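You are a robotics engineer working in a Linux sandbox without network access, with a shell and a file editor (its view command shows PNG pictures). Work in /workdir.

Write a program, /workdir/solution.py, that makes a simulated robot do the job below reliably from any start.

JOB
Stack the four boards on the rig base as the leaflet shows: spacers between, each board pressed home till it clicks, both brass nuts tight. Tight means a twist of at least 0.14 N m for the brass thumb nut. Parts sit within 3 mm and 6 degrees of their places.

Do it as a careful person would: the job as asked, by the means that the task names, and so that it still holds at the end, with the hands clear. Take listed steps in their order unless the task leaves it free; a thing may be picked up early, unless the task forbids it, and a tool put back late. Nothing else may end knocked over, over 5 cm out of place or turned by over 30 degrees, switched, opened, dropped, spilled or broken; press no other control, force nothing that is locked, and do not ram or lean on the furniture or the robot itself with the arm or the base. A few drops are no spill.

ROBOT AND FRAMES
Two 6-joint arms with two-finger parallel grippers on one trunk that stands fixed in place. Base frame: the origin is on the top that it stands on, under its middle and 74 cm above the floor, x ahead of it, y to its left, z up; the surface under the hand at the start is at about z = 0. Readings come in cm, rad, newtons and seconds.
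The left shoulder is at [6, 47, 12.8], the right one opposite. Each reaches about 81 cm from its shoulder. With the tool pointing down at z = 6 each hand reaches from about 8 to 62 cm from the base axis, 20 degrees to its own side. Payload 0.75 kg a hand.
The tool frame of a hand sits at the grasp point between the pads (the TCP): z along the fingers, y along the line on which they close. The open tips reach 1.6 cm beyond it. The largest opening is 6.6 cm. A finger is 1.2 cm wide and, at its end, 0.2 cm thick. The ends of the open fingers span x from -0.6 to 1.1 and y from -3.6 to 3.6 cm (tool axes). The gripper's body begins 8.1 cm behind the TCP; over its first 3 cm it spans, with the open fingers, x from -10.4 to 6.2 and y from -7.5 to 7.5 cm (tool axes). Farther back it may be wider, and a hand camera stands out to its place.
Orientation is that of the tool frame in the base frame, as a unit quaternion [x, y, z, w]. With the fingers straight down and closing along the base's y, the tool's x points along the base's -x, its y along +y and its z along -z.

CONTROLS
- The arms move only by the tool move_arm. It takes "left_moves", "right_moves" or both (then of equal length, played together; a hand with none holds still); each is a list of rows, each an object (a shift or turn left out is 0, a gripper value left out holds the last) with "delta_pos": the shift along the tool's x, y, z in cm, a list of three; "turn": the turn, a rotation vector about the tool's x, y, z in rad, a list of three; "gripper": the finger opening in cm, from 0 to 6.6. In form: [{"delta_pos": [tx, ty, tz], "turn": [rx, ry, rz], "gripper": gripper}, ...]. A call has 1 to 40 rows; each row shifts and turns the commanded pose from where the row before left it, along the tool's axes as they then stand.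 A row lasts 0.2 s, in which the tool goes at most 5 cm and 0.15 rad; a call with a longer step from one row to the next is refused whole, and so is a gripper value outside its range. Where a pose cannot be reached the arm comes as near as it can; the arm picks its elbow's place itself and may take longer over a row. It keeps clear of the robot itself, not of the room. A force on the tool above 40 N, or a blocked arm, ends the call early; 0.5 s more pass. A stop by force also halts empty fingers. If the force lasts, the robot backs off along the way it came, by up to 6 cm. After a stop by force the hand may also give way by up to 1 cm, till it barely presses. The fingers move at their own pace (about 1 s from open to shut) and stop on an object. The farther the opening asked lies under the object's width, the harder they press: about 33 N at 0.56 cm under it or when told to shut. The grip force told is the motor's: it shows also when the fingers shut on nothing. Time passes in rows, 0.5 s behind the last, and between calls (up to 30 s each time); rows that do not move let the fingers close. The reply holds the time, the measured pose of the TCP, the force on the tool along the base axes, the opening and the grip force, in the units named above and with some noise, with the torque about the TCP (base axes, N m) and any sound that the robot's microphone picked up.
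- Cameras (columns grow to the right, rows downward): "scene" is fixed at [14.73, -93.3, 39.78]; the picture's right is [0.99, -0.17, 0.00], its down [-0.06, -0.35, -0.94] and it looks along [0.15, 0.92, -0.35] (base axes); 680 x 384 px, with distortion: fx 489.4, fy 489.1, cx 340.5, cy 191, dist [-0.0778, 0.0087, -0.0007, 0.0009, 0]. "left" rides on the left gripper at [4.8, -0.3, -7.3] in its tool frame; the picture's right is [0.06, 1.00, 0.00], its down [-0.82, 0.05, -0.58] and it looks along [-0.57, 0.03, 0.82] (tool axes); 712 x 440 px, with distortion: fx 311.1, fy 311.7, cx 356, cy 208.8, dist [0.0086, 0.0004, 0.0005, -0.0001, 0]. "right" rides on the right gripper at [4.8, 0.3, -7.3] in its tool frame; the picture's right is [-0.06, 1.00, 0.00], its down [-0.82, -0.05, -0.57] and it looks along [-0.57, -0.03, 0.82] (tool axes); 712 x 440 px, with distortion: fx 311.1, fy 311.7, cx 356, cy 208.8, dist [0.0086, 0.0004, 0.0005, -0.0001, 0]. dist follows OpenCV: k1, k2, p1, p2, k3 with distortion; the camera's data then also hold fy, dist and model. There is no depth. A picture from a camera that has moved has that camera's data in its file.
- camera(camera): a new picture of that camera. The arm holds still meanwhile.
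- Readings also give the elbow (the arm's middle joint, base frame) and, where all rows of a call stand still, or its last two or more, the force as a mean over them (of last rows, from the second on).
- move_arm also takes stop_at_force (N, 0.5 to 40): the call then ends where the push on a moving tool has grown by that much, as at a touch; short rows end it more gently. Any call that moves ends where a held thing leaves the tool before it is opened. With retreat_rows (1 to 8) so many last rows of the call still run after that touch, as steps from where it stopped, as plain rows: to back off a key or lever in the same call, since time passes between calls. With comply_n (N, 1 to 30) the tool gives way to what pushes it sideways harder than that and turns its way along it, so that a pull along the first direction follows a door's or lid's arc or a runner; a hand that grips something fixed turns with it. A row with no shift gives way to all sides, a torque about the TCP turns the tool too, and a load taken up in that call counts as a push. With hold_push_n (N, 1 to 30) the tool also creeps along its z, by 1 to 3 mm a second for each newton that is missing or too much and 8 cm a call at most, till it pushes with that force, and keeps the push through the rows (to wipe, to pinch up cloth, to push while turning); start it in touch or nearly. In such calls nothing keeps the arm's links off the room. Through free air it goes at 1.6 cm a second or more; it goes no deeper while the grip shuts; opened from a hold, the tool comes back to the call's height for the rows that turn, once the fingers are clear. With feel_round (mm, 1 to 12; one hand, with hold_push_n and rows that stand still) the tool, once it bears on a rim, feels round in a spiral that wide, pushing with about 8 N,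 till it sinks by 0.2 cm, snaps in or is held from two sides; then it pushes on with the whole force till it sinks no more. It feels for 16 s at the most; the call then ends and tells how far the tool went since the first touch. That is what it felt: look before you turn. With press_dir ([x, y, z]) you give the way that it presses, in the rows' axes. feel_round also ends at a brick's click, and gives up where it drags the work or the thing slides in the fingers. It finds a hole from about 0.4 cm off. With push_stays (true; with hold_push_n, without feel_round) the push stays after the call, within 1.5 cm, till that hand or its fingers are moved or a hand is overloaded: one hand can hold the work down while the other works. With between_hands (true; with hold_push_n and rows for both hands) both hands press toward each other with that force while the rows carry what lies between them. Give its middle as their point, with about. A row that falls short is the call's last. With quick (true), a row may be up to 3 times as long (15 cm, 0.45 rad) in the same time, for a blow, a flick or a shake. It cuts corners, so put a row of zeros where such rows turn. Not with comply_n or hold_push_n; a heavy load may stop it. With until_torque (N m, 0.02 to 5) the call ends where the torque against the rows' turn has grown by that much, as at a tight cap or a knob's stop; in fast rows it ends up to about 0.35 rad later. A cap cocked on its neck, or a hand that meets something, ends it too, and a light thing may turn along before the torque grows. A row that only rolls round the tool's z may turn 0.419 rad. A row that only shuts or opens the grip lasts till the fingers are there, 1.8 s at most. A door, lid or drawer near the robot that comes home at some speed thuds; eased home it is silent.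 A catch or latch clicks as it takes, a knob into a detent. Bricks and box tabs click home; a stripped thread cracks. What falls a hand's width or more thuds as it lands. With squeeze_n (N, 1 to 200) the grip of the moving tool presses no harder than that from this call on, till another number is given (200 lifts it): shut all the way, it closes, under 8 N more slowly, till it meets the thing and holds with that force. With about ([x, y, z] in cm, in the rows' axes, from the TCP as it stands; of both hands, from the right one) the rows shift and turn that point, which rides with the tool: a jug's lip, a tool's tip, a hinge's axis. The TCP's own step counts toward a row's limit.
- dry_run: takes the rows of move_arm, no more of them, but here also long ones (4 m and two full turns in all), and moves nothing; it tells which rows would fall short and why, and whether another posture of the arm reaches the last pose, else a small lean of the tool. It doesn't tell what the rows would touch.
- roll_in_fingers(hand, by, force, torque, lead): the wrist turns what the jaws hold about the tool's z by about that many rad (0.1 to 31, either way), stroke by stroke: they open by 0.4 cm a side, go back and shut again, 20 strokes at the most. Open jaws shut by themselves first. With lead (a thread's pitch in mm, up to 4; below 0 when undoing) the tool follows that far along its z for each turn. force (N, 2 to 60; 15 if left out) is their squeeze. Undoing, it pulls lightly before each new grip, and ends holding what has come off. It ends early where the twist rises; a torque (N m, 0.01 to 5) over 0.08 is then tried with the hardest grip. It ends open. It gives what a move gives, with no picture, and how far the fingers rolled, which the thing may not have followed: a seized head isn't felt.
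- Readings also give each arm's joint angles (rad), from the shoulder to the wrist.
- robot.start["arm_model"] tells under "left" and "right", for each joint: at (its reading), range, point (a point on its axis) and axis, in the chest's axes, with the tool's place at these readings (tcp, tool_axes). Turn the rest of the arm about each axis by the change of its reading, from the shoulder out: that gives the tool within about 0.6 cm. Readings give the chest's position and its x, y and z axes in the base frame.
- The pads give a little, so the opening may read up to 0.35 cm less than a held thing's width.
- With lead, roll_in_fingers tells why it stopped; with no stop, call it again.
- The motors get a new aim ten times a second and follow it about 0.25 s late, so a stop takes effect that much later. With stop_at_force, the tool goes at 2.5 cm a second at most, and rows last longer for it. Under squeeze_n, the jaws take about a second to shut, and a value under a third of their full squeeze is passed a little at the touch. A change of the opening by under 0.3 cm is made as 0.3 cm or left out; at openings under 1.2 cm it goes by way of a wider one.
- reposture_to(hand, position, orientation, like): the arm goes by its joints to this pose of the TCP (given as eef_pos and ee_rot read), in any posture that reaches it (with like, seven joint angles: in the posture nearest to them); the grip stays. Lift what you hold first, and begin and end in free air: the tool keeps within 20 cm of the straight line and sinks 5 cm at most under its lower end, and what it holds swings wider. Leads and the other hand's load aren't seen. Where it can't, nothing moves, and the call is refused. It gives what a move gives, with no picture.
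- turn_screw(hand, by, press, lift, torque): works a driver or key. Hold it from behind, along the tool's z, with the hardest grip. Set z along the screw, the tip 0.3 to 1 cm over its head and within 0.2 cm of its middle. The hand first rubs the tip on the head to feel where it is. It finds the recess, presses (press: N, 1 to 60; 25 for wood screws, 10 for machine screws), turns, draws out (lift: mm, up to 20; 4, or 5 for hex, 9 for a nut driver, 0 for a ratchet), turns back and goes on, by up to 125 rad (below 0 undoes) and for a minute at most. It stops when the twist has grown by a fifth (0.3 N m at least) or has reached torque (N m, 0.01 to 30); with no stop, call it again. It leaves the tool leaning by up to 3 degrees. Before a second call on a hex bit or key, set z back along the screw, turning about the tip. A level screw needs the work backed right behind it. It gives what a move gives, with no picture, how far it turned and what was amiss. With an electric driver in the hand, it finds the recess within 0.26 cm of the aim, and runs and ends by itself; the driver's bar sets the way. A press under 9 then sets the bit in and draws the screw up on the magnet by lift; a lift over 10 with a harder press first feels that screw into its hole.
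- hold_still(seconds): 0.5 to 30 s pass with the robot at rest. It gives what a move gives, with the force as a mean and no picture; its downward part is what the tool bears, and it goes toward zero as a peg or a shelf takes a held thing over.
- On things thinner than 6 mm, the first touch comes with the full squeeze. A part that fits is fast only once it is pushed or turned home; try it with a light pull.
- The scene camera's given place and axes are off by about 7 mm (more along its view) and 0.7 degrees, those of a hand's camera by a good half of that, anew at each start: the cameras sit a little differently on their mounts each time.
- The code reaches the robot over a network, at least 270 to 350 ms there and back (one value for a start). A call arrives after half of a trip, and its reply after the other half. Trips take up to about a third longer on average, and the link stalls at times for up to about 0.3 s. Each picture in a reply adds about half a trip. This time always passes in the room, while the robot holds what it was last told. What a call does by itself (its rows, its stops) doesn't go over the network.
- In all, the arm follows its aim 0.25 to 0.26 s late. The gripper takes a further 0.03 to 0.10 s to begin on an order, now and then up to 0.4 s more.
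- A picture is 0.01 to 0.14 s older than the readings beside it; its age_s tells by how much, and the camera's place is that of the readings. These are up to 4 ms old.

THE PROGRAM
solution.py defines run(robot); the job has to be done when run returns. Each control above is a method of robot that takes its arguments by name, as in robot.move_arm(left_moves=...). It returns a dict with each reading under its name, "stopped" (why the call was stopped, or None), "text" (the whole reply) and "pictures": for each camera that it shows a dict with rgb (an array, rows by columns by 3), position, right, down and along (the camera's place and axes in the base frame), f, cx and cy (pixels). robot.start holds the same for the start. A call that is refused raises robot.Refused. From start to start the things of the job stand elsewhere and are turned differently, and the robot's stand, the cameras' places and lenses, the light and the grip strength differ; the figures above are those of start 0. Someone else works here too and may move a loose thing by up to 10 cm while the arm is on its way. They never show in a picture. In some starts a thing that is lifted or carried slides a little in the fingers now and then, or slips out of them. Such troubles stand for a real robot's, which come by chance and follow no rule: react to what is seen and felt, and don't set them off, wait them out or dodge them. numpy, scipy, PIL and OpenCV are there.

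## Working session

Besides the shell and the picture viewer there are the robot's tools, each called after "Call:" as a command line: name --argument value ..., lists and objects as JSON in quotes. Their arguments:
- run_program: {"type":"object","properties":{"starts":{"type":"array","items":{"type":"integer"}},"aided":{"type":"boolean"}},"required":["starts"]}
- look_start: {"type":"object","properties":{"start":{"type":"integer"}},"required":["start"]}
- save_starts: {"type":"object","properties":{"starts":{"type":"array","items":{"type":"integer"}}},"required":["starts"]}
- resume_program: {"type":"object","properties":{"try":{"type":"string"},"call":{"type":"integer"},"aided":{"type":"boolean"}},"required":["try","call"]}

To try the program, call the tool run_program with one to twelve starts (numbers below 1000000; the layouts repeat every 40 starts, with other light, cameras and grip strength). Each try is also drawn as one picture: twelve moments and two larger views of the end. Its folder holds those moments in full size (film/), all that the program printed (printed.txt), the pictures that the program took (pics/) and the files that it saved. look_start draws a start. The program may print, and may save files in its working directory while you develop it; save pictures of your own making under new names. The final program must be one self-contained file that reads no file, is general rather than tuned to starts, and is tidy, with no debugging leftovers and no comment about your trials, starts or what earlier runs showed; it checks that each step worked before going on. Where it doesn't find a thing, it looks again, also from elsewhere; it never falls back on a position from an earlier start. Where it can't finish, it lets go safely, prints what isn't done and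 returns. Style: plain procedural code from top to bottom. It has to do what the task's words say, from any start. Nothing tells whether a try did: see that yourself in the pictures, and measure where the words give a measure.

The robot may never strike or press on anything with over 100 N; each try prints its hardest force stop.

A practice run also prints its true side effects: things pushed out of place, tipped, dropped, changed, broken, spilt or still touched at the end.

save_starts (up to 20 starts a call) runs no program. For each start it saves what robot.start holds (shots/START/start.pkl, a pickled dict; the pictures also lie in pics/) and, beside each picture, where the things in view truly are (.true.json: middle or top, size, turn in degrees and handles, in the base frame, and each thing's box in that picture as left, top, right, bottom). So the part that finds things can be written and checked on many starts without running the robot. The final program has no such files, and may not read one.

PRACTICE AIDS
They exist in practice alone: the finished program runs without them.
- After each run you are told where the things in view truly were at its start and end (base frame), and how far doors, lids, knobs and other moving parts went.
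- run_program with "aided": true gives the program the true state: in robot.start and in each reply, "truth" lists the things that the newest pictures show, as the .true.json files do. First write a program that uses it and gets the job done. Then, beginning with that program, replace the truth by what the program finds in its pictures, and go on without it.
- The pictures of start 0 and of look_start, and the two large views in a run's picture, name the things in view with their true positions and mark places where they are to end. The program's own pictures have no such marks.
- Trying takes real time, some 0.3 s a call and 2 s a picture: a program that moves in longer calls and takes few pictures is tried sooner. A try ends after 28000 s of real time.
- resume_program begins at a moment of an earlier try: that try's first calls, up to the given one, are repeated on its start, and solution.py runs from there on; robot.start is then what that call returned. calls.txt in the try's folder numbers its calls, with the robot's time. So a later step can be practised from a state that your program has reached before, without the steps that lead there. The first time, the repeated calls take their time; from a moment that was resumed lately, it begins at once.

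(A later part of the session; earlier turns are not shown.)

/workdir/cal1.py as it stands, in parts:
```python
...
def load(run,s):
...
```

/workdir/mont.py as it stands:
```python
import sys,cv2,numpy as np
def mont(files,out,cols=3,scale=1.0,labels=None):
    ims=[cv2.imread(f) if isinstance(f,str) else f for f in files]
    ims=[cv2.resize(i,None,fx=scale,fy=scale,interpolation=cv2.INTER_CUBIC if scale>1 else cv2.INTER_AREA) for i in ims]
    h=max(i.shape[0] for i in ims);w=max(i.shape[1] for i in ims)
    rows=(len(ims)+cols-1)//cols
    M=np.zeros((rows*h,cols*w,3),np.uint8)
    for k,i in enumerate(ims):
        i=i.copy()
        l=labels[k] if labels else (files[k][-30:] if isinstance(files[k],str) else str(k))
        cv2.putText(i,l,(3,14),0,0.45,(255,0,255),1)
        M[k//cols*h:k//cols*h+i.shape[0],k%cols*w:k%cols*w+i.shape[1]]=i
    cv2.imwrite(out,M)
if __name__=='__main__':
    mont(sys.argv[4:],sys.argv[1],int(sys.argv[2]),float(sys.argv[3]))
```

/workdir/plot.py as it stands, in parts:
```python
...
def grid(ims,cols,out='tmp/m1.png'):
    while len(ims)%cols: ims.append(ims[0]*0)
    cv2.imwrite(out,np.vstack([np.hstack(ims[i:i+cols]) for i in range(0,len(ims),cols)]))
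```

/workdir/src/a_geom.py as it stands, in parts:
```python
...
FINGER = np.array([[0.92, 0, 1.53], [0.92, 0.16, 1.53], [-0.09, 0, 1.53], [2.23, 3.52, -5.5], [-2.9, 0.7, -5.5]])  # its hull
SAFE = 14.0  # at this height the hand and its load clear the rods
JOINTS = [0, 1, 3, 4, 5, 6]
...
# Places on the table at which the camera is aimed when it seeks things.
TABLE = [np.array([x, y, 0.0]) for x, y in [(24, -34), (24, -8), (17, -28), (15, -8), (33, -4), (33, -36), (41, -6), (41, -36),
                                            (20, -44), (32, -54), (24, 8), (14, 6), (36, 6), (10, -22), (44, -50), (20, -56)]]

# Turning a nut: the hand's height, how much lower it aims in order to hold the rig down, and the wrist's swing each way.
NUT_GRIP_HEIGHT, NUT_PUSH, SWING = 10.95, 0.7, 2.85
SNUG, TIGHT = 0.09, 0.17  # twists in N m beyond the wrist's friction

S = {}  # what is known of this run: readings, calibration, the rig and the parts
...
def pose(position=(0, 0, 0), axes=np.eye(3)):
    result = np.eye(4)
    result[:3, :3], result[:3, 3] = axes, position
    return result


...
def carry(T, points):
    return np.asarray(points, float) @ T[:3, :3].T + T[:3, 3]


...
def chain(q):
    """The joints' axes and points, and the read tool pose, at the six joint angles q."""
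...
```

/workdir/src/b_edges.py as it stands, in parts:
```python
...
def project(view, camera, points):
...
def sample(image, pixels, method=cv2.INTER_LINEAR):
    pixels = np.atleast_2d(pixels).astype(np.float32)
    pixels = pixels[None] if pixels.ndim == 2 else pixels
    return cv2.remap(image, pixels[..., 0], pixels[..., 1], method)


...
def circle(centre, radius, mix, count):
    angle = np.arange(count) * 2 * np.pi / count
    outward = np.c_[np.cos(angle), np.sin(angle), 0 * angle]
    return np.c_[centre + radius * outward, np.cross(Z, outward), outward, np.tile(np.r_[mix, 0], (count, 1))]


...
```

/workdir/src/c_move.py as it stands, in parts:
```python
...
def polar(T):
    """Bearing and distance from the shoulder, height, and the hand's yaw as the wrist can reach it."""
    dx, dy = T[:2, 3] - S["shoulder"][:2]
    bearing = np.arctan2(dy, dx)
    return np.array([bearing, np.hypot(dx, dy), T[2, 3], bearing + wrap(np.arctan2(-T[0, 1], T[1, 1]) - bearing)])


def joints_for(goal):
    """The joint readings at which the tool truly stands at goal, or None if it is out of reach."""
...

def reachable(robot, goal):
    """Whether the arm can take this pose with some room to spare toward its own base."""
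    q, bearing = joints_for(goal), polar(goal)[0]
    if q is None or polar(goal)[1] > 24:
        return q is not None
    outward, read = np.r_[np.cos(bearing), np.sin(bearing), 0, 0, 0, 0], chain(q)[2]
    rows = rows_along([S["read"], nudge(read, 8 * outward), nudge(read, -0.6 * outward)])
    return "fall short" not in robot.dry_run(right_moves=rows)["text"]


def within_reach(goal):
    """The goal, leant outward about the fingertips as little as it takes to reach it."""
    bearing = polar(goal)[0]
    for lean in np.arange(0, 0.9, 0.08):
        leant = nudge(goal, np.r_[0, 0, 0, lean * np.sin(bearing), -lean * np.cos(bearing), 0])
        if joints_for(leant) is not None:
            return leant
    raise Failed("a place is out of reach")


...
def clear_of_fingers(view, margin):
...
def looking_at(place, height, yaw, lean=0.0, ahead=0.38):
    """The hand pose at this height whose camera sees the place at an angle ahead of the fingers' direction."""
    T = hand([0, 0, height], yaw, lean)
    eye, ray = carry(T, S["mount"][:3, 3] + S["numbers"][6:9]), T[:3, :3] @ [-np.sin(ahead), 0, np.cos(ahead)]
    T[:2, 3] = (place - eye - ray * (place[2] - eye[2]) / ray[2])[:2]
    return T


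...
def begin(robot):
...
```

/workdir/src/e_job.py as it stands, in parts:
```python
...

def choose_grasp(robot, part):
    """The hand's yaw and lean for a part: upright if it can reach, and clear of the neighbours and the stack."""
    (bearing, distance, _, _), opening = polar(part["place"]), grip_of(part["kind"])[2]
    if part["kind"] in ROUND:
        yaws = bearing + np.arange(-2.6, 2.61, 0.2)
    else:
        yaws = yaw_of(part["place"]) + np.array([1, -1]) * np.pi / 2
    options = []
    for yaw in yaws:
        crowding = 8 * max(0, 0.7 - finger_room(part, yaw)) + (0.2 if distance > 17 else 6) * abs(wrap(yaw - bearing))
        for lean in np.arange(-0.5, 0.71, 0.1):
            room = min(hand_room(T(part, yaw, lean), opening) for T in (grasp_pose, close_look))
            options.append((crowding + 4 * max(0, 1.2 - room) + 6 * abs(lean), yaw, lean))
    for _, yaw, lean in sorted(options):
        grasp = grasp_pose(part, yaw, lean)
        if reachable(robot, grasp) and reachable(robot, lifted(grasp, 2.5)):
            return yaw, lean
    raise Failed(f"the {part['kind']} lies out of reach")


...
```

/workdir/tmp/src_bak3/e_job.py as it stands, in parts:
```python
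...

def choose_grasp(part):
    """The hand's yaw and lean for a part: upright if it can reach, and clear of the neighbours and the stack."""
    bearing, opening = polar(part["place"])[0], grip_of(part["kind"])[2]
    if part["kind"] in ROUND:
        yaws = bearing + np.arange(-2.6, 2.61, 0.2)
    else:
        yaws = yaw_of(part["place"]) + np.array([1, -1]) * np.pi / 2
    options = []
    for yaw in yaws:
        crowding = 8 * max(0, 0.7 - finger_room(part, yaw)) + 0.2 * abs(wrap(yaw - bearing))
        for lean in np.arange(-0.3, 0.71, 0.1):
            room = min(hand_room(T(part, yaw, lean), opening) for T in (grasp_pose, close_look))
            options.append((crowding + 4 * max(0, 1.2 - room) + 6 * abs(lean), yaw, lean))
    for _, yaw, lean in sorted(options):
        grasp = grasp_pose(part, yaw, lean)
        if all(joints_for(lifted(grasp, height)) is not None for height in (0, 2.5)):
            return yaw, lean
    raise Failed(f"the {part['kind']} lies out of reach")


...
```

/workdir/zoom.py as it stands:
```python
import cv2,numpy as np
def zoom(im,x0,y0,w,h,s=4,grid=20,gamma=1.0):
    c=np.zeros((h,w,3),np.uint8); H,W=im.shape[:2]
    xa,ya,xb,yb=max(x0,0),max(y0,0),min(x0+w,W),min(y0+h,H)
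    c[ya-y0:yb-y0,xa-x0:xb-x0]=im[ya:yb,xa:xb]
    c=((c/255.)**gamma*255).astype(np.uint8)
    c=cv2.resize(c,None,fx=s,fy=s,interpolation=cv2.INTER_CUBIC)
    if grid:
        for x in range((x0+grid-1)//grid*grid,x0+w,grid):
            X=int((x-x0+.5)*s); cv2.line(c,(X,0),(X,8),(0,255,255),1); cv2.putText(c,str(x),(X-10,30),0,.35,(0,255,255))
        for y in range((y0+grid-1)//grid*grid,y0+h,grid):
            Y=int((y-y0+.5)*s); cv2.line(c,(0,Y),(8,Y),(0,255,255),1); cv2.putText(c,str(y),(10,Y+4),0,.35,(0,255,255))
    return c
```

```bash
cd /workdir; cat src/f_run.py; cat devhook.py; cat dev.py
```

```text
# ---------------------------------------------------------------- onto the rods

def rod_place(rod, height):
    return S["rig"] @ flat(HOLE_X, rod * HOLE_Y, 0, height)


def hand_for(held, rod, height):
    """The hand pose that puts its load on a rod (0: on both), with the load's underside at this height."""
    place = rod_place(rod, height) if rod else lifted(S["rig"], height + BOARD_THICK)
    return place @ inverse(held)


def depth_of(held):
    """How far the load's underside is below the rods' tips."""
    return ROD_TOP - (tool() @ held)[2, 3] + (BOARD_THICK if S["load"] in ORDER else 0)


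def hover(robot, held, rod, wary):
    """Carry the load to above its rod (0: both), and measure load and rig on the way. Gives the load's pose in
    the tool's frame; when wary, None if either is not seen or a round part seems to have slid down the fingers."""
    above = hand_for(held, rod, ROD_TOP + 1.5)
    beside = hand(carry(S["rig"], [-18, 0, 21]), polar(above)[3]) @ pose(3 * X)  # a board hides the rig below it
    fly(robot, above if rod else beside)
    view = look(robot)
    seen = track_load(view, held)
    slid = seen is None or rod and seen[0, 3] > held[0, 3] + 0.2
    held = held if seen is None else seen
    if (not track_rig(view, held) or slid) and wary:
        return None
    if not rod:
        fly(robot, hand_for(held, rod, ROD_TOP + 1.5))
        seen = track_load(look(robot), held)
    return held if seen is None else seen


def thread(robot, held, rod):
    """Slip the load over the tip of a rod (0: of both), by feel if need be. Tells whether it went on."""
    creep(robot, hand_for(held, rod, ROD_TOP + 0.8))
    settle(robot, hand_for(held, rod, ROD_TOP + 0.35), 0.05)
    trace("aligned", gap(hand_for(held, rod, ROD_TOP + 0.35), tool()))
    creep(robot, hand_for(held, rod, ROD_TOP - 0.6), 0.3)
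    trace("down", gap(hand_for(held, rod, ROD_TOP), tool()))
    if 0.1 < depth_of(held) < 0.28:
        creep(robot, lifted(tool(), -0.4), 0.3)
        trace("further", gap(hand_for(held, rod, ROD_TOP), tool()))
    if depth_of(held) < 0.28:
        reply = press_down(robot, 5, feel_round=3)
        for _ in range(3):
            if not reply["stopped"]:  # only a stop brings the command back from the search to where the hand is
                reply = move(robot, rows_along([S["read"], lifted(S["read"], -0.4)]), stop_at_force=0.5)
        trace("felt", gap(hand_for(held, rod, ROD_TOP), tool()))
    miss = gap(hand_for(held, rod, ROD_TOP) @ held, tool() @ held)
    return depth_of(held) >= 0.28 and np.hypot(*miss[:2]) < 0.55


def deliver(robot, kind, rod, wary):
    """Fetch a part, thread it on its rod (0: on both), lower it and let go; or else put it back and tell False."""
    held = pick(robot, kind)
    if rod and joints_for(hand_for(held, rod, ROD_TOP + 2)) is None:
        held = held @ flat(0, 0, np.pi)
    for _ in range(3):
        held = hover(robot, held, rod, wary)
        if held is None:
            break
        if thread(robot, held, rod):
            if kind != "nut":
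                creep(robot, hand_for(held, rod, seat_of(kind) + (0.1 if rod else 0.4)))
            trace("seated", gap(hand_for(held, rod, seat_of(kind)), tool()))
            return True
    trace("PUT BACK")
    put_back(robot)
    locate_rig(robot)
    return False


def seat_of(kind):
    """The height at which the underside of the next part of this kind comes to rest."""
    return THREAD_TOP if kind == "nut" else RIG_TOP + S["level"] * LEVEL + (kind in ORDER) * ROUND["spacer"]["high"]


def find_nut(view, near):
    holes = seek_holes(view, near[2, 3] + ROUND["nut"]["high"], near[:3, 3], 2.2)[0]
    fits = [fit_outline(view, view["camera"], round_outline("nut"), flat(x, y, 0, near[2, 3]), [0.2, 0.2, 0.1, 0, 0, 0], (5, 3, 2, 2))
            for x, y in [near[:2, 3], *holes[:4]]]
    return max((fit for fit in fits if fit[1] > 0.45), key=lambda fit: fit[2], default=None)


def is_in_place(robot, kind, rod):
    """Whether a part of this kind is seen on its rod (0: on both), from one side or another."""
    yaw = polar(tool())[3]
    for yaw in (yaw, wrap(yaw + 0.7), wrap(yaw - 0.7)):
        place = rod_place(rod, seat_of(kind)) if rod else lifted(S["rig"], seat_of(kind) + BOARD_THICK + 0.15)
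        fly(robot, within_reach(looking_at(place[:3, 3] + Z, SAFE, yaw, 0, 0.28)))
        view = look(robot)
        if kind == "spacer":
            track_rig(view)
            face = circle(rod_place(rod, seat_of(kind) + ROUND[kind]["high"])[:3, 3], 0.43, GREY, 12)[:, :3]
            trace("spacer", colour_names(view, face).count("white"))
            seen = colour_names(view, face).count("white") >= 7
        elif kind == "nut":
            seen = find_nut(view, place) is not None
        else:
            fit = fit_outline(view, view["camera"], board_outline(kind), place, [0.3, 0.3, 0.3, 0.03, 0.03, 0.05], (10, 7, 5, 3, 2, 2))
            trace("board", fit[1], fit[2], gap(fit[0], place))
            seen = fit[1] > 0.6 and fit[2] > 25
        if seen:
            return True
    return False


def put_on(robot, kind, rod):
    """Get a part of this kind onto its rod (0: onto both), and see that it is there."""
    wary = True
    for _ in range(6):
        try:
            if not deliver(robot, kind, rod, wary):
                wary = False
                continue
        except Lost:
            trace("LOST", tool()[:3, 3])
            S["missed"].append(tool()[:3, 3] * [1, 1, 0])
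        over_rig = on_rig(tool())
        set_fingers(robot, min(grip_of(kind)[2], ROUND[kind]["r"] * 2 + 1) if rod else OPEN)
        creep(robot, lifted(tool(), max(ROD_TOP + 2.5 - tool()[2, 3], 2) if over_rig else 2), 2.5)
        if over_rig and is_in_place(robot, kind, rod):
            return
        note_parts(look_down_on(robot, tool()[:3, 3] * [1, 1, 0]))
    raise Failed(f"the {kind} did not go onto its rod")


def press_home(robot, colour):
    """Press the top board down with the shut fingers till it clicks."""
    top, yaw = RIG_TOP + S["level"] * LEVEL, polar(tool())[3]
    set_fingers(robot, 0)
    for force, x in [(18, 0), (28, 0), (28, 1.0), (28, -1.0)]:
        if S["clicks"]:
            return
        spot = hand(carry(S["rig"], [x, 0, top + 0.9]), yaw) @ pose([-0.4, 0, -TIP])
        creep(robot, lifted(spot, 1), 2.5)
        settle(robot, spot, 0.15, 2)
        press_down(robot, force, 10)
        trace("pressed", force, x, S["clicks"], gap(lifted(spot, -0.9), tool()))
        creep(robot, lifted(tool(), 4))
    if not S["clicks"]:
        raise Failed(f"the {colour} board did not click")


# ---------------------------------------------------------------- the nuts

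def roll_rows(angle, step):
    """Rows that roll the wrist to this angle, slowly at first."""
    rest = angle - S["q"][5]
    sizes = np.minimum(0.3 * np.arange(1, int(abs(rest) / step) + 4), 1)
    return [{"turn": [0, 0, rest * size / sizes.sum()]} for size in sizes]


def turn_nut(robot, twists, doubt):
    """One stroke of the wrist. It goes inch by inch till so many steps in a row (doubt) have shown the nut to run
    free, then fast till the twist rises, then inch by inch again. Gives "free", "snug" or "tight"."""
    push, free, firm, state = NUT_PUSH, 0, 0, "snug" if doubt > 2 else "free"
    while S["q"][5] < SWING + 0.1 and holds("nut"):
        reply = move(robot, [{"delta_pos": [0, 0, push], "turn": [0, 0, 0.04]}] + [{}] * 3)
        twists.append(reply["right_ft_torque"][2])
        twist, push = twists[-1] - np.median(twists[:10]), 0
        trace("inch", S["q"][5], twist)
        free = free + 1 if twist < SNUG else 0
        firm += int(twist > TIGHT) + 3 * int(twist > 2 * TIGHT)
        if firm >= 5:
            return "tight"
        if firm:
            state, doubt = "snug", doubt and 12
        if not doubt and free == 4:  # the fingers have slid off the nut's flats
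            break
        if doubt and free >= doubt:
            if not move(robot, roll_rows(SWING, 0.16), until_torque=SNUG)["stopped"]:
                return "free"
            push, free, doubt, state = NUT_PUSH / 2, 0, 0, "snug"
    return state


def tighten(robot, rod):
    """Screw the nut down stroke by stroke, centring the hand on it anew for each."""
    nut, twists, state = rod_place(rod, THREAD_TOP - 0.2), [], "free"
    set_fingers(robot, 3.6)
    for _ in range(20):
        if tool()[2, 3] < NUT_GRIP_HEIGHT + 1.5 and np.hypot(*(tool()[:2, 3] - nut[:2, 3])) > 0.45:
            creep(robot, lifted(tool(), 2))
        move(robot, roll_rows(-SWING, 0.4))
        S["aim"][5] = S["q"][5] - FRICTION[5]
        if tool()[2, 3] > NUT_GRIP_HEIGHT + 1:
            settle(robot, hand([*nut[:2, 3], NUT_GRIP_HEIGHT + 2], polar(tool())[3]) @ pose(-0.1 * X), 0.15, 4)
        fit = find_nut(look(robot), nut)
        if fit:
            nut[:2, 3] = fit[0][:2, 3]
        trace("nut", fit and fit[1], fit and fit[0][:3, 3], carry(inverse(tool()), nut[:3, 3]))
        settle(robot, hand([*nut[:2, 3], NUT_GRIP_HEIGHT], polar(tool())[3]) @ pose(-0.1 * X), 0.15, 4)
        move(robot, [dict(rows_along([S["read"], nudge(S["read"], -jacobian(S["q"]) @ trail())])[0], gripper=0)] + [{}] * 4)
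        trace("grip", S["opening"], carry(inverse(tool()), nut[:3, 3]))
        gripped = holds("nut")
        if gripped:
            state = turn_nut(robot, twists, 12 if state == "snug" else 2)
        trace("rolled", state, S["q"][5], S["opening"], carry(inverse(tool()), nut[:3, 3]))
        move(robot, [{"delta_pos": [0, 0, -NUT_PUSH * gripped]}, {"gripper": 3.6}])
        S["aim"] = S["q"].copy()
        if state == "tight" or not gripped:
            creep(robot, lifted(tool(), 3))
        if state == "tight":
            return
    raise Failed("a nut did not get tight")


def build(robot):
    park_left_arm(robot)
    for view in calibrate(robot):
        note_parts(view)
    survey(robot)
    for colour in ORDER:
        for rod in (-1, 1):
            put_on(robot, "spacer", rod)
        S["clicks"] = 0
        put_on(robot, colour, 0)
        S["level"] += 1
        press_home(robot, colour)
    for rod in (-1, 1):
        put_on(robot, "nut", rod)
        tighten(robot, rod)
    fly(robot, hand([26, -36, 25]), OPEN)


def run(robot):
    begin(robot)
    build(robot)

# ---- development hooks (never part of the final file)
import pickle, time, traceback, copy
np.set_printoptions(suppress=True, linewidth=200, precision=2)
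class Spy:
    def __init__(self, robot):
        self._r = robot; self.start = robot.start; self.Refused = robot.Refused; self.n = 0; self.truth = robot.start.get('truth')
    def __getattr__(self, name):
        def call(**k):
            r = getattr(self._r, name)(**k)
            if name != 'dry_run': self.n += 1
            if isinstance(r, dict):
                if r.get('truth'): self.truth = r['truth']
                dump('call', self.n, name, k, {a: b for a, b in r.items() if a != 'pictures'})
                if r.get('heard') or r.get('stopped'): LOG('  !', self.n, name, r.get('heard'), (r.get('stopped') or '')[:110], r.get('right_opening'))
            return r
        return call
def dump(*a):
    with open('log.pkl', 'ab') as f: pickle.dump(a, f)
def LOG(*a):
    with open('trace.txt', 'a') as f: print(*a, file=f)
def fmt(x):
    if isinstance(x, np.ndarray) and x.shape == (6,): return str((x * [10, 10, 10, 57, 57, 57]).round(1))
    if isinstance(x, (float, np.floating)): return '%.2f' % x
    return str(x)
def trace(tag, *a):
    r = S['reply']; LOG('  ', ROBOT.n, tag, *map(fmt, a), *([] if tag in ('rig', 'load', 'board', 'nut', 'spacer', 'fallen') else ['F', r['right_wrist_force'], 'Tz', r['right_ft_torque'][2]]))
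_look = look
def look(robot):
    v = _look(robot); w = dict(v); w['rgb'] = cv2.imencode('.png', v['rgb'].astype(np.uint8))[1]; w.pop('clear')
    dump('view', robot.n, w, S.get('tag'), {k: v for k, v in S.items() if k not in ('reply', 'sightings')}); return v
def snap(robot):
    dump('state', robot.n, {k: v for k, v in S.items() if k != 'reply'})
def tie(robot):
    t = truths(robot, 'rig base')
    if t: t = t[0]; S['own'] = S['rig'] @ inverse(flat(*t['centre'][:2], np.radians(t['yaw'] + 90)))
def own(p): return carry(S['own'], p)
def truths(robot, name): return [t for t in robot.truth or [] if t['name'] == name]
def tagged(name):
    f = globals()[name]
    def g(robot, *a, **k):
        old = S.get('tag'); S['tag'] = name
        if name == 'survey' and 'own' not in S: tie(robot)
        if name in ('put_on', 'stand_up') or name == 'tighten': snap(robot); LOG(robot.n, name, *[x for x in a if not isinstance(x, np.ndarray)], 't', S['reply']['clock'])
        try: return f(robot, *a, **k)
        finally: S['tag'] = old
    globals()[name] = g
for _n in ('calibrate', 'survey', 'pick', 'hover', 'put_on', 'is_in_place', 'stand_up', 'next_part', 'locate_rig', 'tighten'): tagged(_n)
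def restore(robot, run, n):
    global ROBOT
    robot = ROBOT = Spy(robot); robot.n = n; S.update(load=None, clicks=0)
    with open(f'/workdir/runs/{run}/log.pkl', 'rb') as f:
        while True:
            try: e = pickle.load(f)
            except EOFError: break
            if e[1] > n: break
            if e[0] == 'state': S.update(e[2])
            if e[0] == 'view': S.update(e[4])
            if e[0] == 'call' and 'right_eef_pos' in e[4]: last = e[4]
            if e[0] == 'call' and e[4].get('truth'): robot.truth = e[4]['truth']
    note(last); S.setdefault('aim', S['q'].copy()); snap(robot); return robot
_run = run
def run(robot):
    global ROBOT
    robot = ROBOT = Spy(robot)
    try: _run(robot)
    except Exception: LOG(' | '.join(traceback.format_exc().split('\n')[-8:])); print(traceback.format_exc()[-120:])
    snap(robot); LOG('end', robot.n)
import glob,pickle,json,sys,os,time
for f in sorted(glob.glob('/workdir/src/*.py')): exec(open(f).read())
from scipy.spatial.transform import Rotation as Rot
np.set_printoptions(suppress=True,linewidth=200,precision=2)
from mont import mont
from zoom import zoom
def cam_of(p):
    u,_,vt=np.linalg.svd(np.stack([p['right'],p['down'],p['along']],1)); return pose(p['position'],u@vt)
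def tool_of(r): return pose(r['right_eef_pos'],Rot.from_quat(r['right_ee_rot']).as_matrix())
def bgr(a): return np.clip(a[:,:,::-1],0,255).astype(np.uint8).copy()
def loadlog(d):
    L=[]
    with open(d+'/log.pkl','rb') as f:
        while True:
            try: L.append(pickle.load(f))
            except EOFError: break
    return L
def views_of(L,final=True):
    """views with the run's final calibration"""
    last=[e for e in L if e[0]=='state']
    V=[]
    for e in L:
        if e[0]=='view':
            v=dict(e[2]); v['rgb']=cv2.imdecode(v['rgb'],1).astype(np.float32); v['n']=e[1]; v['tag']=e[3]; v['S']=e[4]
            S.update(e[4])
            if final and last:
                S.update(last[-1][2]); v['camera']=true_camera(v,S['numbers']); v['tool']=correction(v['links'],S['numbers'])@v['given']@inverse(S['mount'])
            v['clear']=clear_of_fingers(v,5); V.append(v)
    return V
def draw(im,v,pts,col=(255,0,255),r=1,off=(0,0),s=1):
    for u in project(v,v['camera'],np.atleast_2d(pts)):
        u=(u-off+.5)*s-.5
        if np.abs(u).max()<5000: cv2.circle(im,(int(round(u[0]*16)),int(round(u[1]*16))),int(r*16),col,-1,cv2.LINE_AA,4)
```

```bash
cd /workdir; cat tmp/reach.py | head -40; cat tmp/missed.py | head -30; ls shots | wc -l; ls shots/2 shots/2/pics; cat exp/e11.py; ls runs | tail -8
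```

```text
import sys,glob; sys.path.insert(0,'/workdir')
from dev import *
class R: pass
for s in range(40):
    f='shots/%d/start.pkl'%s
    if not os.path.exists(f): continue
    r=R(); r.start=pickle.load(open(f,'rb')); begin(r)
    T={}
    for j in glob.glob('shots/%d/pics/*.true.json'%s):
        d=json.load(open(j)); d=d if isinstance(d,list) else d.get('things',d)
        for t in d: T[(t['name'],tuple(t['centre']))]=t
    T=list(T.values()); rig=([t for t in T if t['name']=='rig base']+[dict(centre=[35,-21,0],yaw=-90)])[0]
    S['rig']=flat(*rig['centre'][:2],np.radians(rig['yaw']+90))
    for t in T:
        k={'nylon spacer':'spacer','brass thumb nut':'nut'}.get(t['name'], t['name'].split()[0] if 'rig board' in t['name'] else None)
        if k: S['parts'].append(dict(kind=k,place=flat(*t['centre'][:2],np.radians(t['yaw']+90),BOARD_LYING if k in ORDER else 0),score=1))
    out=[]
    for p in S['parts']:
        S['level']=ORDER.index(p['kind']) if p['kind'] in ORDER else 0
        d=polar(p['place'])[1]
        if p['kind'] in ORDER or d<19 or d>57:
            try: y,l=choose_grasp(p)
            except Failed: y,l=9,9
            if abs(l)>0.05 or d<19: out.append('%s d%.0f y%.1f l%.1f'%(p['kind'][:3],d,wrap(y-polar(p['place'])[0]),l))
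    print(s,len(S['parts']),'rig',rig['centre'][:2],rig['yaw'],'d%.0f'%polar(S['rig'])[1],'|',', '.join(out))
import sys; sys.path.insert(0,'/workdir')
from dev import *
ims=[]
for d in sys.argv[1:]:
    L=loadlog(d); V=views_of(L,final=False)
    st=[e for e in L if e[0]=='state'][0]; S.update(st[2])
    T={}
    for e in L:
        if e[0]=='call' and e[1]<=st[1]:
            for t in e[4].get('truth') or []:
                if t['name'] in ('nylon spacer','brass thumb nut'): T[tuple(t['centre'])]=t
    own=S.get('own',np.eye(4)); P=S['parts']; num=S['numbers']
    print(d,len(T),'own',own[:2,3],'extra',[p['place'][:2,3] for p in P if p['kind'] in ROUND and min(np.linalg.norm(carry(own,c)[:2]-p['place'][:2,3]) for c in T)>1.2])
    for c,t in T.items():
        p=carry(own,c)
        if min(np.linalg.norm(p[:2]-q['place'][:2,3]) for q in P)>1.2:
            print(' missed',t['name'],c)
            for v in V:
                if v['n']>st[1]: break
                v['camera']=true_camera(v,num); u=project(v,v['camera'],p)
                if 5<u[0]<707 and 5<u[1]<435 and v['clear'][int(u[1]),int(u[0])]:
                    ray=p-v['camera'][:3,3]; f=[(x[0][:2,3],round(x[1],2)) for x in seek_round(v,'spacer' if 'spacer' in t['name'] else 'nut') if np.linalg.norm(x[0][:2,3]-p[:2])<1.5]
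                    z=zoom(bgr(v['rgb']),int(u[0])-20,int(u[1])-20,40,40,4,0); cv2.putText(z,'%d %.0f %s'%(v['n'],np.degrees(np.arccos(-ray[2]/np.linalg.norm(ray))),f and f[0][1]),(2,14),0,.45,(255,0,255),1); ims.append(z)
ims=ims[:24]
mont(ims,'tmp/o.png',8,1,labels=[' ']*99)
39
shots/2:
pics
start.pkl

shots/2/pics:
000_left.json
000_left.png
000_left.true.json
000_right.json
000_right.png
000_right.true.json
000_scene.json
000_scene.png
000_scene.true.json

def run(robot):
    global ROBOT, next_part
    robot = ROBOT = Spy(robot)
    real_next = next_part
    def tilted(tag):
        LOG(robot.n, tag, [(t['name'][:5], t['centre'], t['yaw'], t['tilt']) for t in robot.truth if t.get('tilt', 0) > 8 and ('spacer' in t['name'] or 'brass' in t['name'])])
    try:
        begin(robot); park_left_arm(robot)
        for view in calibrate(robot): note_parts(view)
        survey(robot)
        LOG('known', [len(known(k)) for k in ['spacer', 'nut'] + ORDER])
        next_part = lambda robot, kind: min(known(kind), key=lambda p: polar(p['place'])[1]) if known(kind) else real_next(robot, kind)
        put_on(robot, 'spacer', 1)
        def roomy(p): return min(apart(o, p['place']) for o in S['parts'] + [dict(kind='rig', place=S['rig'])] if o is not p) * (22 < polar(p['place'])[1] < 48)
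        next_part = lambda robot, kind: max(known(kind), key=roomy)
        for kind, yaw, lean, up in [('spacer', 0.5, 0.8, 1.5), ('nut', -0.8, 0.75, 1.5), ('spacer', -1.2, 0.85, 2.5), ('nut', 1.0, 0.9, 3.0)]:
            pick(robot, kind)
            at = tool()[:3, 3] * [1, 1, 0]
            g = hand(at + (2 + up) * Z, polar(tool())[0] + yaw, lean)
            if joints_for(g) is None: g = hand(at + (2 + up) * Z, polar(tool())[0], lean)
            travel(robot, [lifted(tool(), 3), lifted(g, 3), g])
            set_fingers(robot, 4)
            creep(robot, lifted(tool(), 3))
            for k in range(3):
                S['tag'] = 'fallen_' + kind
                view = look_down_on(robot, at); note_parts(view); tilted('dropped ' + kind)
                fallen = seek_fallen(view, kind, at, 14)
                if fallen is None: break
                stand_up(robot, kind, fallen)
    except Exception: LOG(traceback.format_exc()[-600:])
    snap(robot); LOG('end', robot.n)
018_start9
019_start2
020_start11
020_start18
020_start2
020_start21
020_start30
020_start32
```

```bash
cd /workdir; cat > tmp/cover.py <<'EOF'
import sys,glob; sys.path.insert(0,'/workdir')
from dev import *
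class R: pass
pts=[];sh=[]
for s in range(40):
    f='shots/%d/start.pkl'%s
    if not os.path.exists(f): continue
    r=R(); r.start=pickle.load(open(f,'rb')); begin(r); sh.append(S['shoulder'])
    T={}
    for j in glob.glob('shots/%d/pics/*.true.json'%s):
        d=json.load(open(j)); d=d if isinstance(d,list) else d.get('things',d)
        for t in d: T[(t['name'],tuple(t['centre']))]=t
    for t in T.values():
        k={'nylon spacer':0,'brass thumb nut':1,'rig base':3}.get(t['name'], 2 if 'rig board' in t['name'] else None)
        if k is not None: pts.append([*t['centre'][:2],k])
pts=np.array(pts); np.save('tmp/allparts.npy',pts)
print(np.min(sh,0),np.max(sh,0),len(pts))
import matplotlib; matplotlib.use('Agg'); import matplotlib.pyplot as plt
plt.figure(figsize=(9,6))
for k,c in enumerate('bygk'): plt.plot(-pts[pts[:,2]==k,1],pts[pts[:,2]==k,0],c+'.')
plt.plot([47,0],[6,0],'r*'); plt.axis('equal'); plt.grid(); plt.savefig('tmp/o.png',dpi=80)
EOF
python3 tmp/cover.py
```

```text
[  6.  -47.   12.8] [  6.02 -47.    12.8 ] 508Traceback (most recent call last):
  File "/workdir/tmp/cover.py", line 18, in <module>
    import matplotlib; matplotlib.use('Agg'); import matplotlib.pyplot as plt
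    ^^^^^^^^^^^^^^^^^
ModuleNotFoundError: No module named 'matplotlib'
```

View /workdir/tmp/o.png

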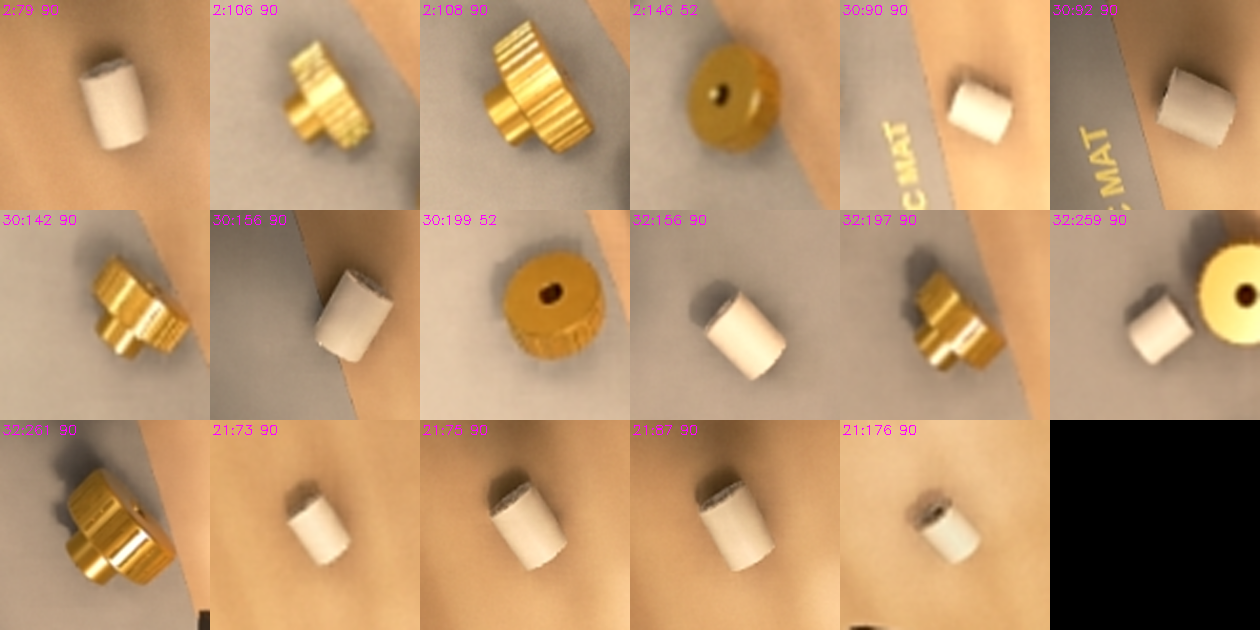

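View /workdir/shots/32/pics/000_scene.png

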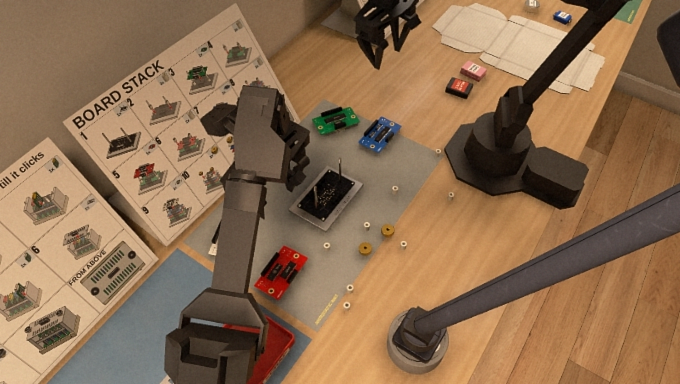

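```bash
cd /workdir; python3 - <<'EOF'
import json,numpy as np
d=json.load(open('shots/32/pics/000_scene.true.json')); d=d if isinstance(d,list) else d.get('things',d)
for t in d: print(t['name'],t['centre'],t.get('size'),t.get('box'))
print(open('shots/32/pics/000_scene.json').read()[:500])
EOF
```

```text
nylon spacer [23.7, -7.3, 0.8] [1.1, 1.1, 1.5] [323, 243, 330, 252]
nylon spacer [19.7, -15.5, 0.8] [1.1, 1.1, 1.5] [364, 222, 370, 231]
nylon spacer [11.5, -15.8, 0.8] [1.1, 1.1, 1.5] [400, 241, 407, 250]
nylon spacer [19.6, -26.4, 0.8] [1.1, 1.1, 1.5] [392, 186, 398, 194]
nylon spacer [15.1, -2.3, 0.8] [1.1, 1.1, 1.5] [347, 284, 353, 294]
nylon spacer [9.1, -31.5, 0.8] [1.1, 1.1, 1.5] [447, 192, 454, 200]
nylon spacer [13.7, 0.8, 0.8] [1.1, 1.1, 1.5] [343, 302, 350, 311]
nylon spacer [16.8, -40.6, 0.8] [1.1, 1.1, 1.5] [435, 149, 441, 158]
green rig board [41.2, -36.1, 1.1] [10.0, 5.6, 2.3] [312, 106, 360, 135]
red rig board [27.6, 2.0, 1.1] [10.0, 5.6, 2.3] [254, 245, 308, 300]
blue rig board [30.3, -38.1, 1.1] [10.0, 5.6, 2.3] [359, 116, 402, 153]
white rig board [40.9, 1.3, 1.1] [10.0, 5.6, 2.3] [208, 219, 222, 256]
brass thumb nut [15.7, -16.8, 0.9] [2.3, 2.3, 1.7] [381, 224, 395, 237]
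brass thumb nut [17.1, -10.8, 0.9] [2.3, 2.3, 1.7] [359, 242, 372, 256]
rig base [30.5, -17.0, 4.8] [14.0, 9.4, 9.6] [288, 157, 364, 232]
red tray [23.3, 16.4, 1.3] [11.5, 11.5, 2.6] [222, 314, 296, 394]
{"position": [-5.83, 30.29, 82.8], "right": [-0.8392, -0.5438, 0.0], "down": [-0.4367, 0.674, -0.5958], "along": [0.324, -0.5, -0.8031], "f": 489.2, "cx": 340.5, "cy": 191.0, "fy": 488.9, "dist": [-0.0778, 0.0087, -0.0007, 0.0009, 0], "model": "radial", "age_s": 0.115}
```

```bash
cd /workdir; python3 - <<'EOF'
import json,numpy as np,cv2,glob
c=json.load(open('shots/32/pics/000_scene.json'))
K=np.array([[c['f'],0,c['cx']],[0,c['fy'],c['cy']],[0,0,1]])
for u,z in [((420,345),0),((390,345),0),((450,350),0),((420,320),3),((490,165),0),((440,150),0),((555,190),0)]:
    x,y=cv2.undistortPoints(np.array([[u]],float),K,np.array(c['dist']))[0,0]
    r=x*np.array(c['right'])+y*np.array(c['down'])+np.array(c['along']); p=np.array(c['position']); print(u,(p+r*(z-p[2])/r[2]).round(1))
ims=[cv2.resize(cv2.imread('shots/%d/pics/000_scene.png'%s),None,fx=.5,fy=.5,interpolation=cv2.INTER_AREA) for s in [0,1,2,3,4,5,6,7,8,9,10,11,12,13,14,16]]
cv2.imwrite('tmp/o.png',np.vstack([np.hstack(ims[i:i+4]) for i in range(0,16,4)]))
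EOF
```

```text
(420, 345) [-1.9 -1.   0. ]
(390, 345) [2.5 1.8 0. ]
(450, 350) [-6.6 -2.9  0. ]
(420, 320) [ 0.  -3.7  3. ]
(490, 165) [  3.7 -45.2   0. ]
(440, 150) [ 15.  -43.1   0. ]
(555, 190) [-10.8 -46.4   0. ]
```

View /workdir/tmp/o.png

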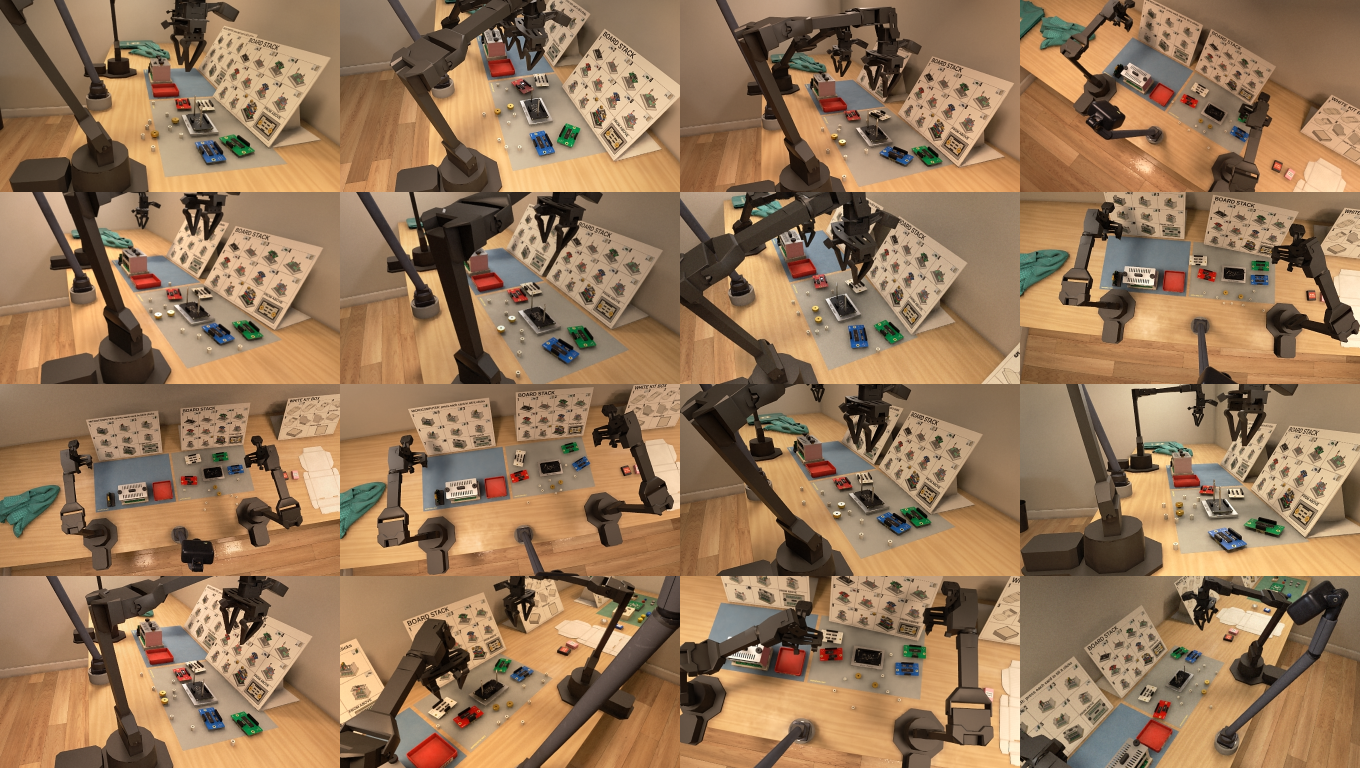

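```bash
cd /workdir; cp -r src tmp/src_bak4; python3 - <<'EOF'
import re
p='src/c_move.py'; s=open(p).read()
a=s.index('def reachable('); b=s.index('def within_reach(')
s=s[:a]+'''def reachable(goal):
    """Whether the arm can take this pose, with the gripper clear of the arm's foot and of the mast."""
    q = joints_for(goal)
    if q is None:
        return False
    points = carry(chain(q)[2], BODY)
    from_foot, from_mast = (np.hypot(*(points[:, :2] - post[:2]).T) for post in (S["shoulder"], S["chest"][:3, 3]))
    return (from_foot + np.maximum(points[:, 2] - FOOT_TOP, 0)).min() > FOOT_R and from_foot[0] > FOOT_R + 1.2 and from_mast.min() > MAST_R


'''+s[b:]
s=s.replace('reachable(robot, ','reachable(')
open(p,'w').write(s)
p='src/e_job.py'; s=open(p).read()
s=s.replace('reachable(robot, ','reachable(').replace('choose_grasp(robot, part)','choose_grasp(part)')
open(p,'w').write(s)
p='src/a_geom.py'; s=open(p).read()
s=s.replace('SAFE = 14.0','''BODY = np.array([[0, 0, 0], [3.7, -7.4, -5], [3.7, 0, -5], [3.7, 7.4, -5], [6.2, 0, -8], [-10.4, 0, -10]])  # the TCP and corners
FOOT_R, FOOT_TOP, MAST_R = 11.2, 10.0, 5.0
SAFE = 14.0''')
open(p,'w').write(s)
EOF
grep -n "reachable\|choose_grasp" src/*.py | cut -c1-170; sed -i 's/choose_grasp(p)/choose_grasp(p)/' tmp/reach.py; python3 tmp/reach.py | cut -c1-200
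```

```text
src/c_move.py:50:def reachable(goal):
src/c_move.py:273:        if reachable(goal):
src/e_job.py:42:def choose_grasp(part):
src/e_job.py:57:        if reachable(grasp) and reachable(lifted(grasp, 2.5)):
src/e_job.py:74:        if all(hand_room(T, opening) > 0.5 and reachable(T) and reachable(lifted(T, 3)) for T in (grasp, upright)):
src/e_job.py:122:        yaw, lean = choose_grasp(part)
src/e_job.py:132:        if finger_room(part, yaw) < 0.3 and finger_room(part, yaw) < finger_room(part, choose_grasp(part)[0]) - 0.2:
0 14 rig [35, -21] -90 d39 | spa d18 y0.0 l-0.0
1 14 rig [35, -21] -90 d39 | spa d18 y0.0 l-0.0, spa d17 y0.0 l-0.0
2 14 rig [35, -21] -90 d39 | spa d12 y0.0 l-0.4
3 8 rig [30.5, -22.0] -90.0 d35 | 
4 14 rig [35, -21] -90 d39 | red d47 y-2.8 l0.1, whi d52 y0.8 l-0.1
5 13 rig [35, -21] -90 d39 | spa d13 y0.0 l-0.3
6 14 rig [35, -21] -90 d39 | whi d54 y1.0 l-0.1
7 7 rig [35, -21] -90 d39 | 
8 9 rig [35.5, -27.0] -90.0 d36 | gre d42 y-1.9 l-0.3
9 8 rig [35, -21] -90 d39 | 
10 14 rig [35, -21] -90 d39 | 
11 14 rig [35, -21] -90 d39 | spa d14 y0.0 l-0.3
12 14 rig [35, -21] -90 d39 | 
13 14 rig [35, -21] -90 d39 | spa d17 y0.0 l-0.0, spa d18 y0.0 l-0.0
14 14 rig [35, -21] -90 d39 | spa d16 y0.0 l-0.1, spa d62 y0.0 l0.2
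16 14 rig [35, -21] -90 d39 | spa d19 y0.0 l-0.0
17 14 rig [30.5, -27.0] -90.0 d32 | spa d18 y0.0 l-0.0, spa d15 y0.4 l-0.2, spa d13 y0.0 l-0.3
18 14 rig [35, -21] -90 d39 | spa d19 y0.0 l-0.0, spa d17 y0.0 l-0.0, spa d12 y0.0 l-0.4
19 14 rig [35.5, -12.0] -90.0 d46 | whi d62 y0.6 l0.2
20 14 rig [35, -21] -90 d39 | spa d17 y0.0 l-0.1, spa d18 y0.0 l-0.0, whi d60 y1.0 l0.1
21 12 rig [35, -21] -90 d39 | spa d18 y0.0 l-0.0
22 14 rig [35, -21] -90 d39 | spa d16 y0.0 l-0.1
23 14 rig [35, -21] -90 d39 | spa d19 y0.0 l-0.0, spa d18 y0.0 l-0.0
24 7 rig [35, -21] -90 d39 | 
25 14 rig [35, -21] -90 d39 | gre d40 y1.1 l0.5, red d61 y-2.8 l-0.1, whi d66 y0.7 l0.5
26 14 rig [35, -21] -90 d39 | spa d18 y0.0 l-0.0, spa d19 y0.0 l-0.0
27 13 rig [35.5, -12.0] -90.0 d46 | whi d64 y0.5 l0.3
28 14 rig [35, -21] -90 d39 | spa d18 y0.0 l-0.0, spa d17 y0.0 l-0.0
29 14 rig [35.5, -22.0] -90.0 d39 | spa d18 y0.0 l-0.0
30 12 rig [30.5, -22.0] -90.0 d35 | spa d13 y0.0 l-0.3
31 14 rig [35, -21] -90 d39 | spa d15 y0.0 l-0.2, spa d16 y0.0 l-0.1
32 14 rig [30.5, -17.0] -90.0 d39 | spa d16 y0.0 l-0.1, spa d13 y0.0 l-0.4
33 14 rig [35, -21] -90 d39 | spa d19 y0.0 l-0.0
34 10 rig [35, -21] -90 d39 | spa d15 y0.0 l-0.2
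35 14 rig [35, -21] -90 d39 | spa d15 y0.0 l-0.2
36 14 rig [30.5, -22.0] -90.0 d35 | spa d17 y0.0 l-0.0
37 14 rig [35, -21] -90 d39 | spa d15 y0.0 l-0.2, spa d19 y0.0 l-0.0
38 14 rig [35, -21] -90 d39 | 
39 7 rig [35.5, -22.0] -90.0 d39 | 
```

```bash
cd /workdir; cat > tmp/cover.py <<'EOF'
import sys,glob; sys.path.insert(0,'/workdir')
from dev import *
class R: pass
r=R(); r.start=pickle.load(open('shots/2/start.pkl','rb')); begin(r)
pts=np.load('tmp/allparts.npy')
v=dict(r.start['pictures']['right']); v['opening']=6.6; clear=clear_of_fingers(v,12)
gx,gy=np.meshgrid(np.arange(0,56,.5),np.arange(-70,25,.5),indexing='ij'); G=np.stack([gx,gy,0*gx+1.5],-1)
def cover(T):
    cam=T@S['mount']; px=project(v,cam,G); rays=G-cam[:3,3]
    return (sample(clear,px,cv2.INTER_NEAREST)>0)&(-rays[...,2]>0.75*np.linalg.norm(rays,axis=-1))&(rays@cam[:3,2]>1)
def goal_for(place):
    bearing = polar(pose(place))[0]
    for height, lean, ahead in [(24, 0, 0.2), (20, 0, 0.2), (18, -0.2, 0.3), (20, 0.1, 0.3), (17, 0.2, 0.3), (15, 0.35, 0.3), (15, 0.5, 0.35)]:
        goal = looking_at(place, height, bearing, lean, ahead)
        if reachable(goal): break
    return within_reach(goal),height,lean
im=np.zeros(G.shape[:2]); 
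for p in TABLE:
    T,h,l=goal_for(p); c=cover(T); 
    idx=((pts[:,0]/.5).astype(int),((pts[:,1]+70)/.5).astype(int))
    im+=c; print(p[:2],h,l,T[:2,3],'parts seen 0/1 times',(im[idx]==0).sum(),(im[idx]==1).sum())
out=cv2.applyColorMap(np.clip(im*40,0,255).astype(np.uint8),cv2.COLORMAP_VIRIDIS); out[im==0]=0
out=cv2.resize(out,None,fx=5,fy=5,interpolation=cv2.INTER_NEAREST)
for x,y,k in pts: cv2.circle(out,(int((y+70)*10),int(x*10)),3,[(255,255,255),(0,200,255),(0,0,255),(255,0,255)][int(k)],-1)
for x,y in [(6,-47),(0,0)]: cv2.circle(out,(int((y+70)*10),int(x*10)),90 if x else 40,(0,0,255),2)
cv2.imwrite('tmp/o.png',out[::-1,::-1])
EOF
python3 - <<'EOF'
p='/workdir/src/a_geom.py'; s=open(p).read()
a=s.index('TABLE = ['); b=s.index('\n\n# Turning a nut')
s=s[:a]+'''TABLE = [np.array([x, y, 0.0]) for x, y in [(19, -24), (19, -10), (16, -34), (27, -36), (27, -4), (37, -34), (38, -6), (22, -46),
                                            (15, 0), (10, -20), (32, -52), (25, 8), (36, 6), (44, -46), (20, -56), (44, -20)]]'''+s[b:]
open(p,'w').write(s)
EOF
python3 tmp/cover.py
```

```text
[ 19. -24.] 24 0 [ 18.43 -25.6 ] parts seen 0/1 times 233 275
[ 19. -10.] 24 0 [ 18.72 -11.68] parts seen 0/1 times 184 238
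[ 16. -34.] 24 0 [ 15.21 -35.51] parts seen 0/1 times 100 171
[ 27. -36.] 24 0 [ 25.65 -37.04] parts seen 0/1 times 75 114
[27. -4.] 24 0 [26.53 -5.63] parts seen 0/1 times 26 127
[ 37. -34.] 24 0 [ 35.57 -34.92] parts seen 0/1 times 16 115
[38. -6.] 24 0 [37.2 -7.5] parts seen 0/1 times 5 79
[ 22. -46.] 24 0 [ 20.35 -46.4 ] parts seen 0/1 times 0 55
[15.  0.] 24 0 [14.97 -1.7 ] parts seen 0/1 times 0 53
[ 10. -20.] 24 0 [ 10.04 -21.7 ] parts seen 0/1 times 0 37
[ 32. -52.] 24 0 [ 30.3  -51.97] parts seen 0/1 times 0 37
[25.  8.] 20 0.1 [23.33  2.27] parts seen 0/1 times 0 28
[36.  6.] 20 0.1 [33.32  0.67] parts seen 0/1 times 0 24
[ 44. -46.] 24 0 [ 42.33 -46.34] parts seen 0/1 times 0 17
[ 20. -56.] 24 0 [ 18.43 -55.34] parts seen 0/1 times 0 14
[ 44. -20.] 24 0 [ 42.8  -21.21] parts seen 0/1 times 0 14
```

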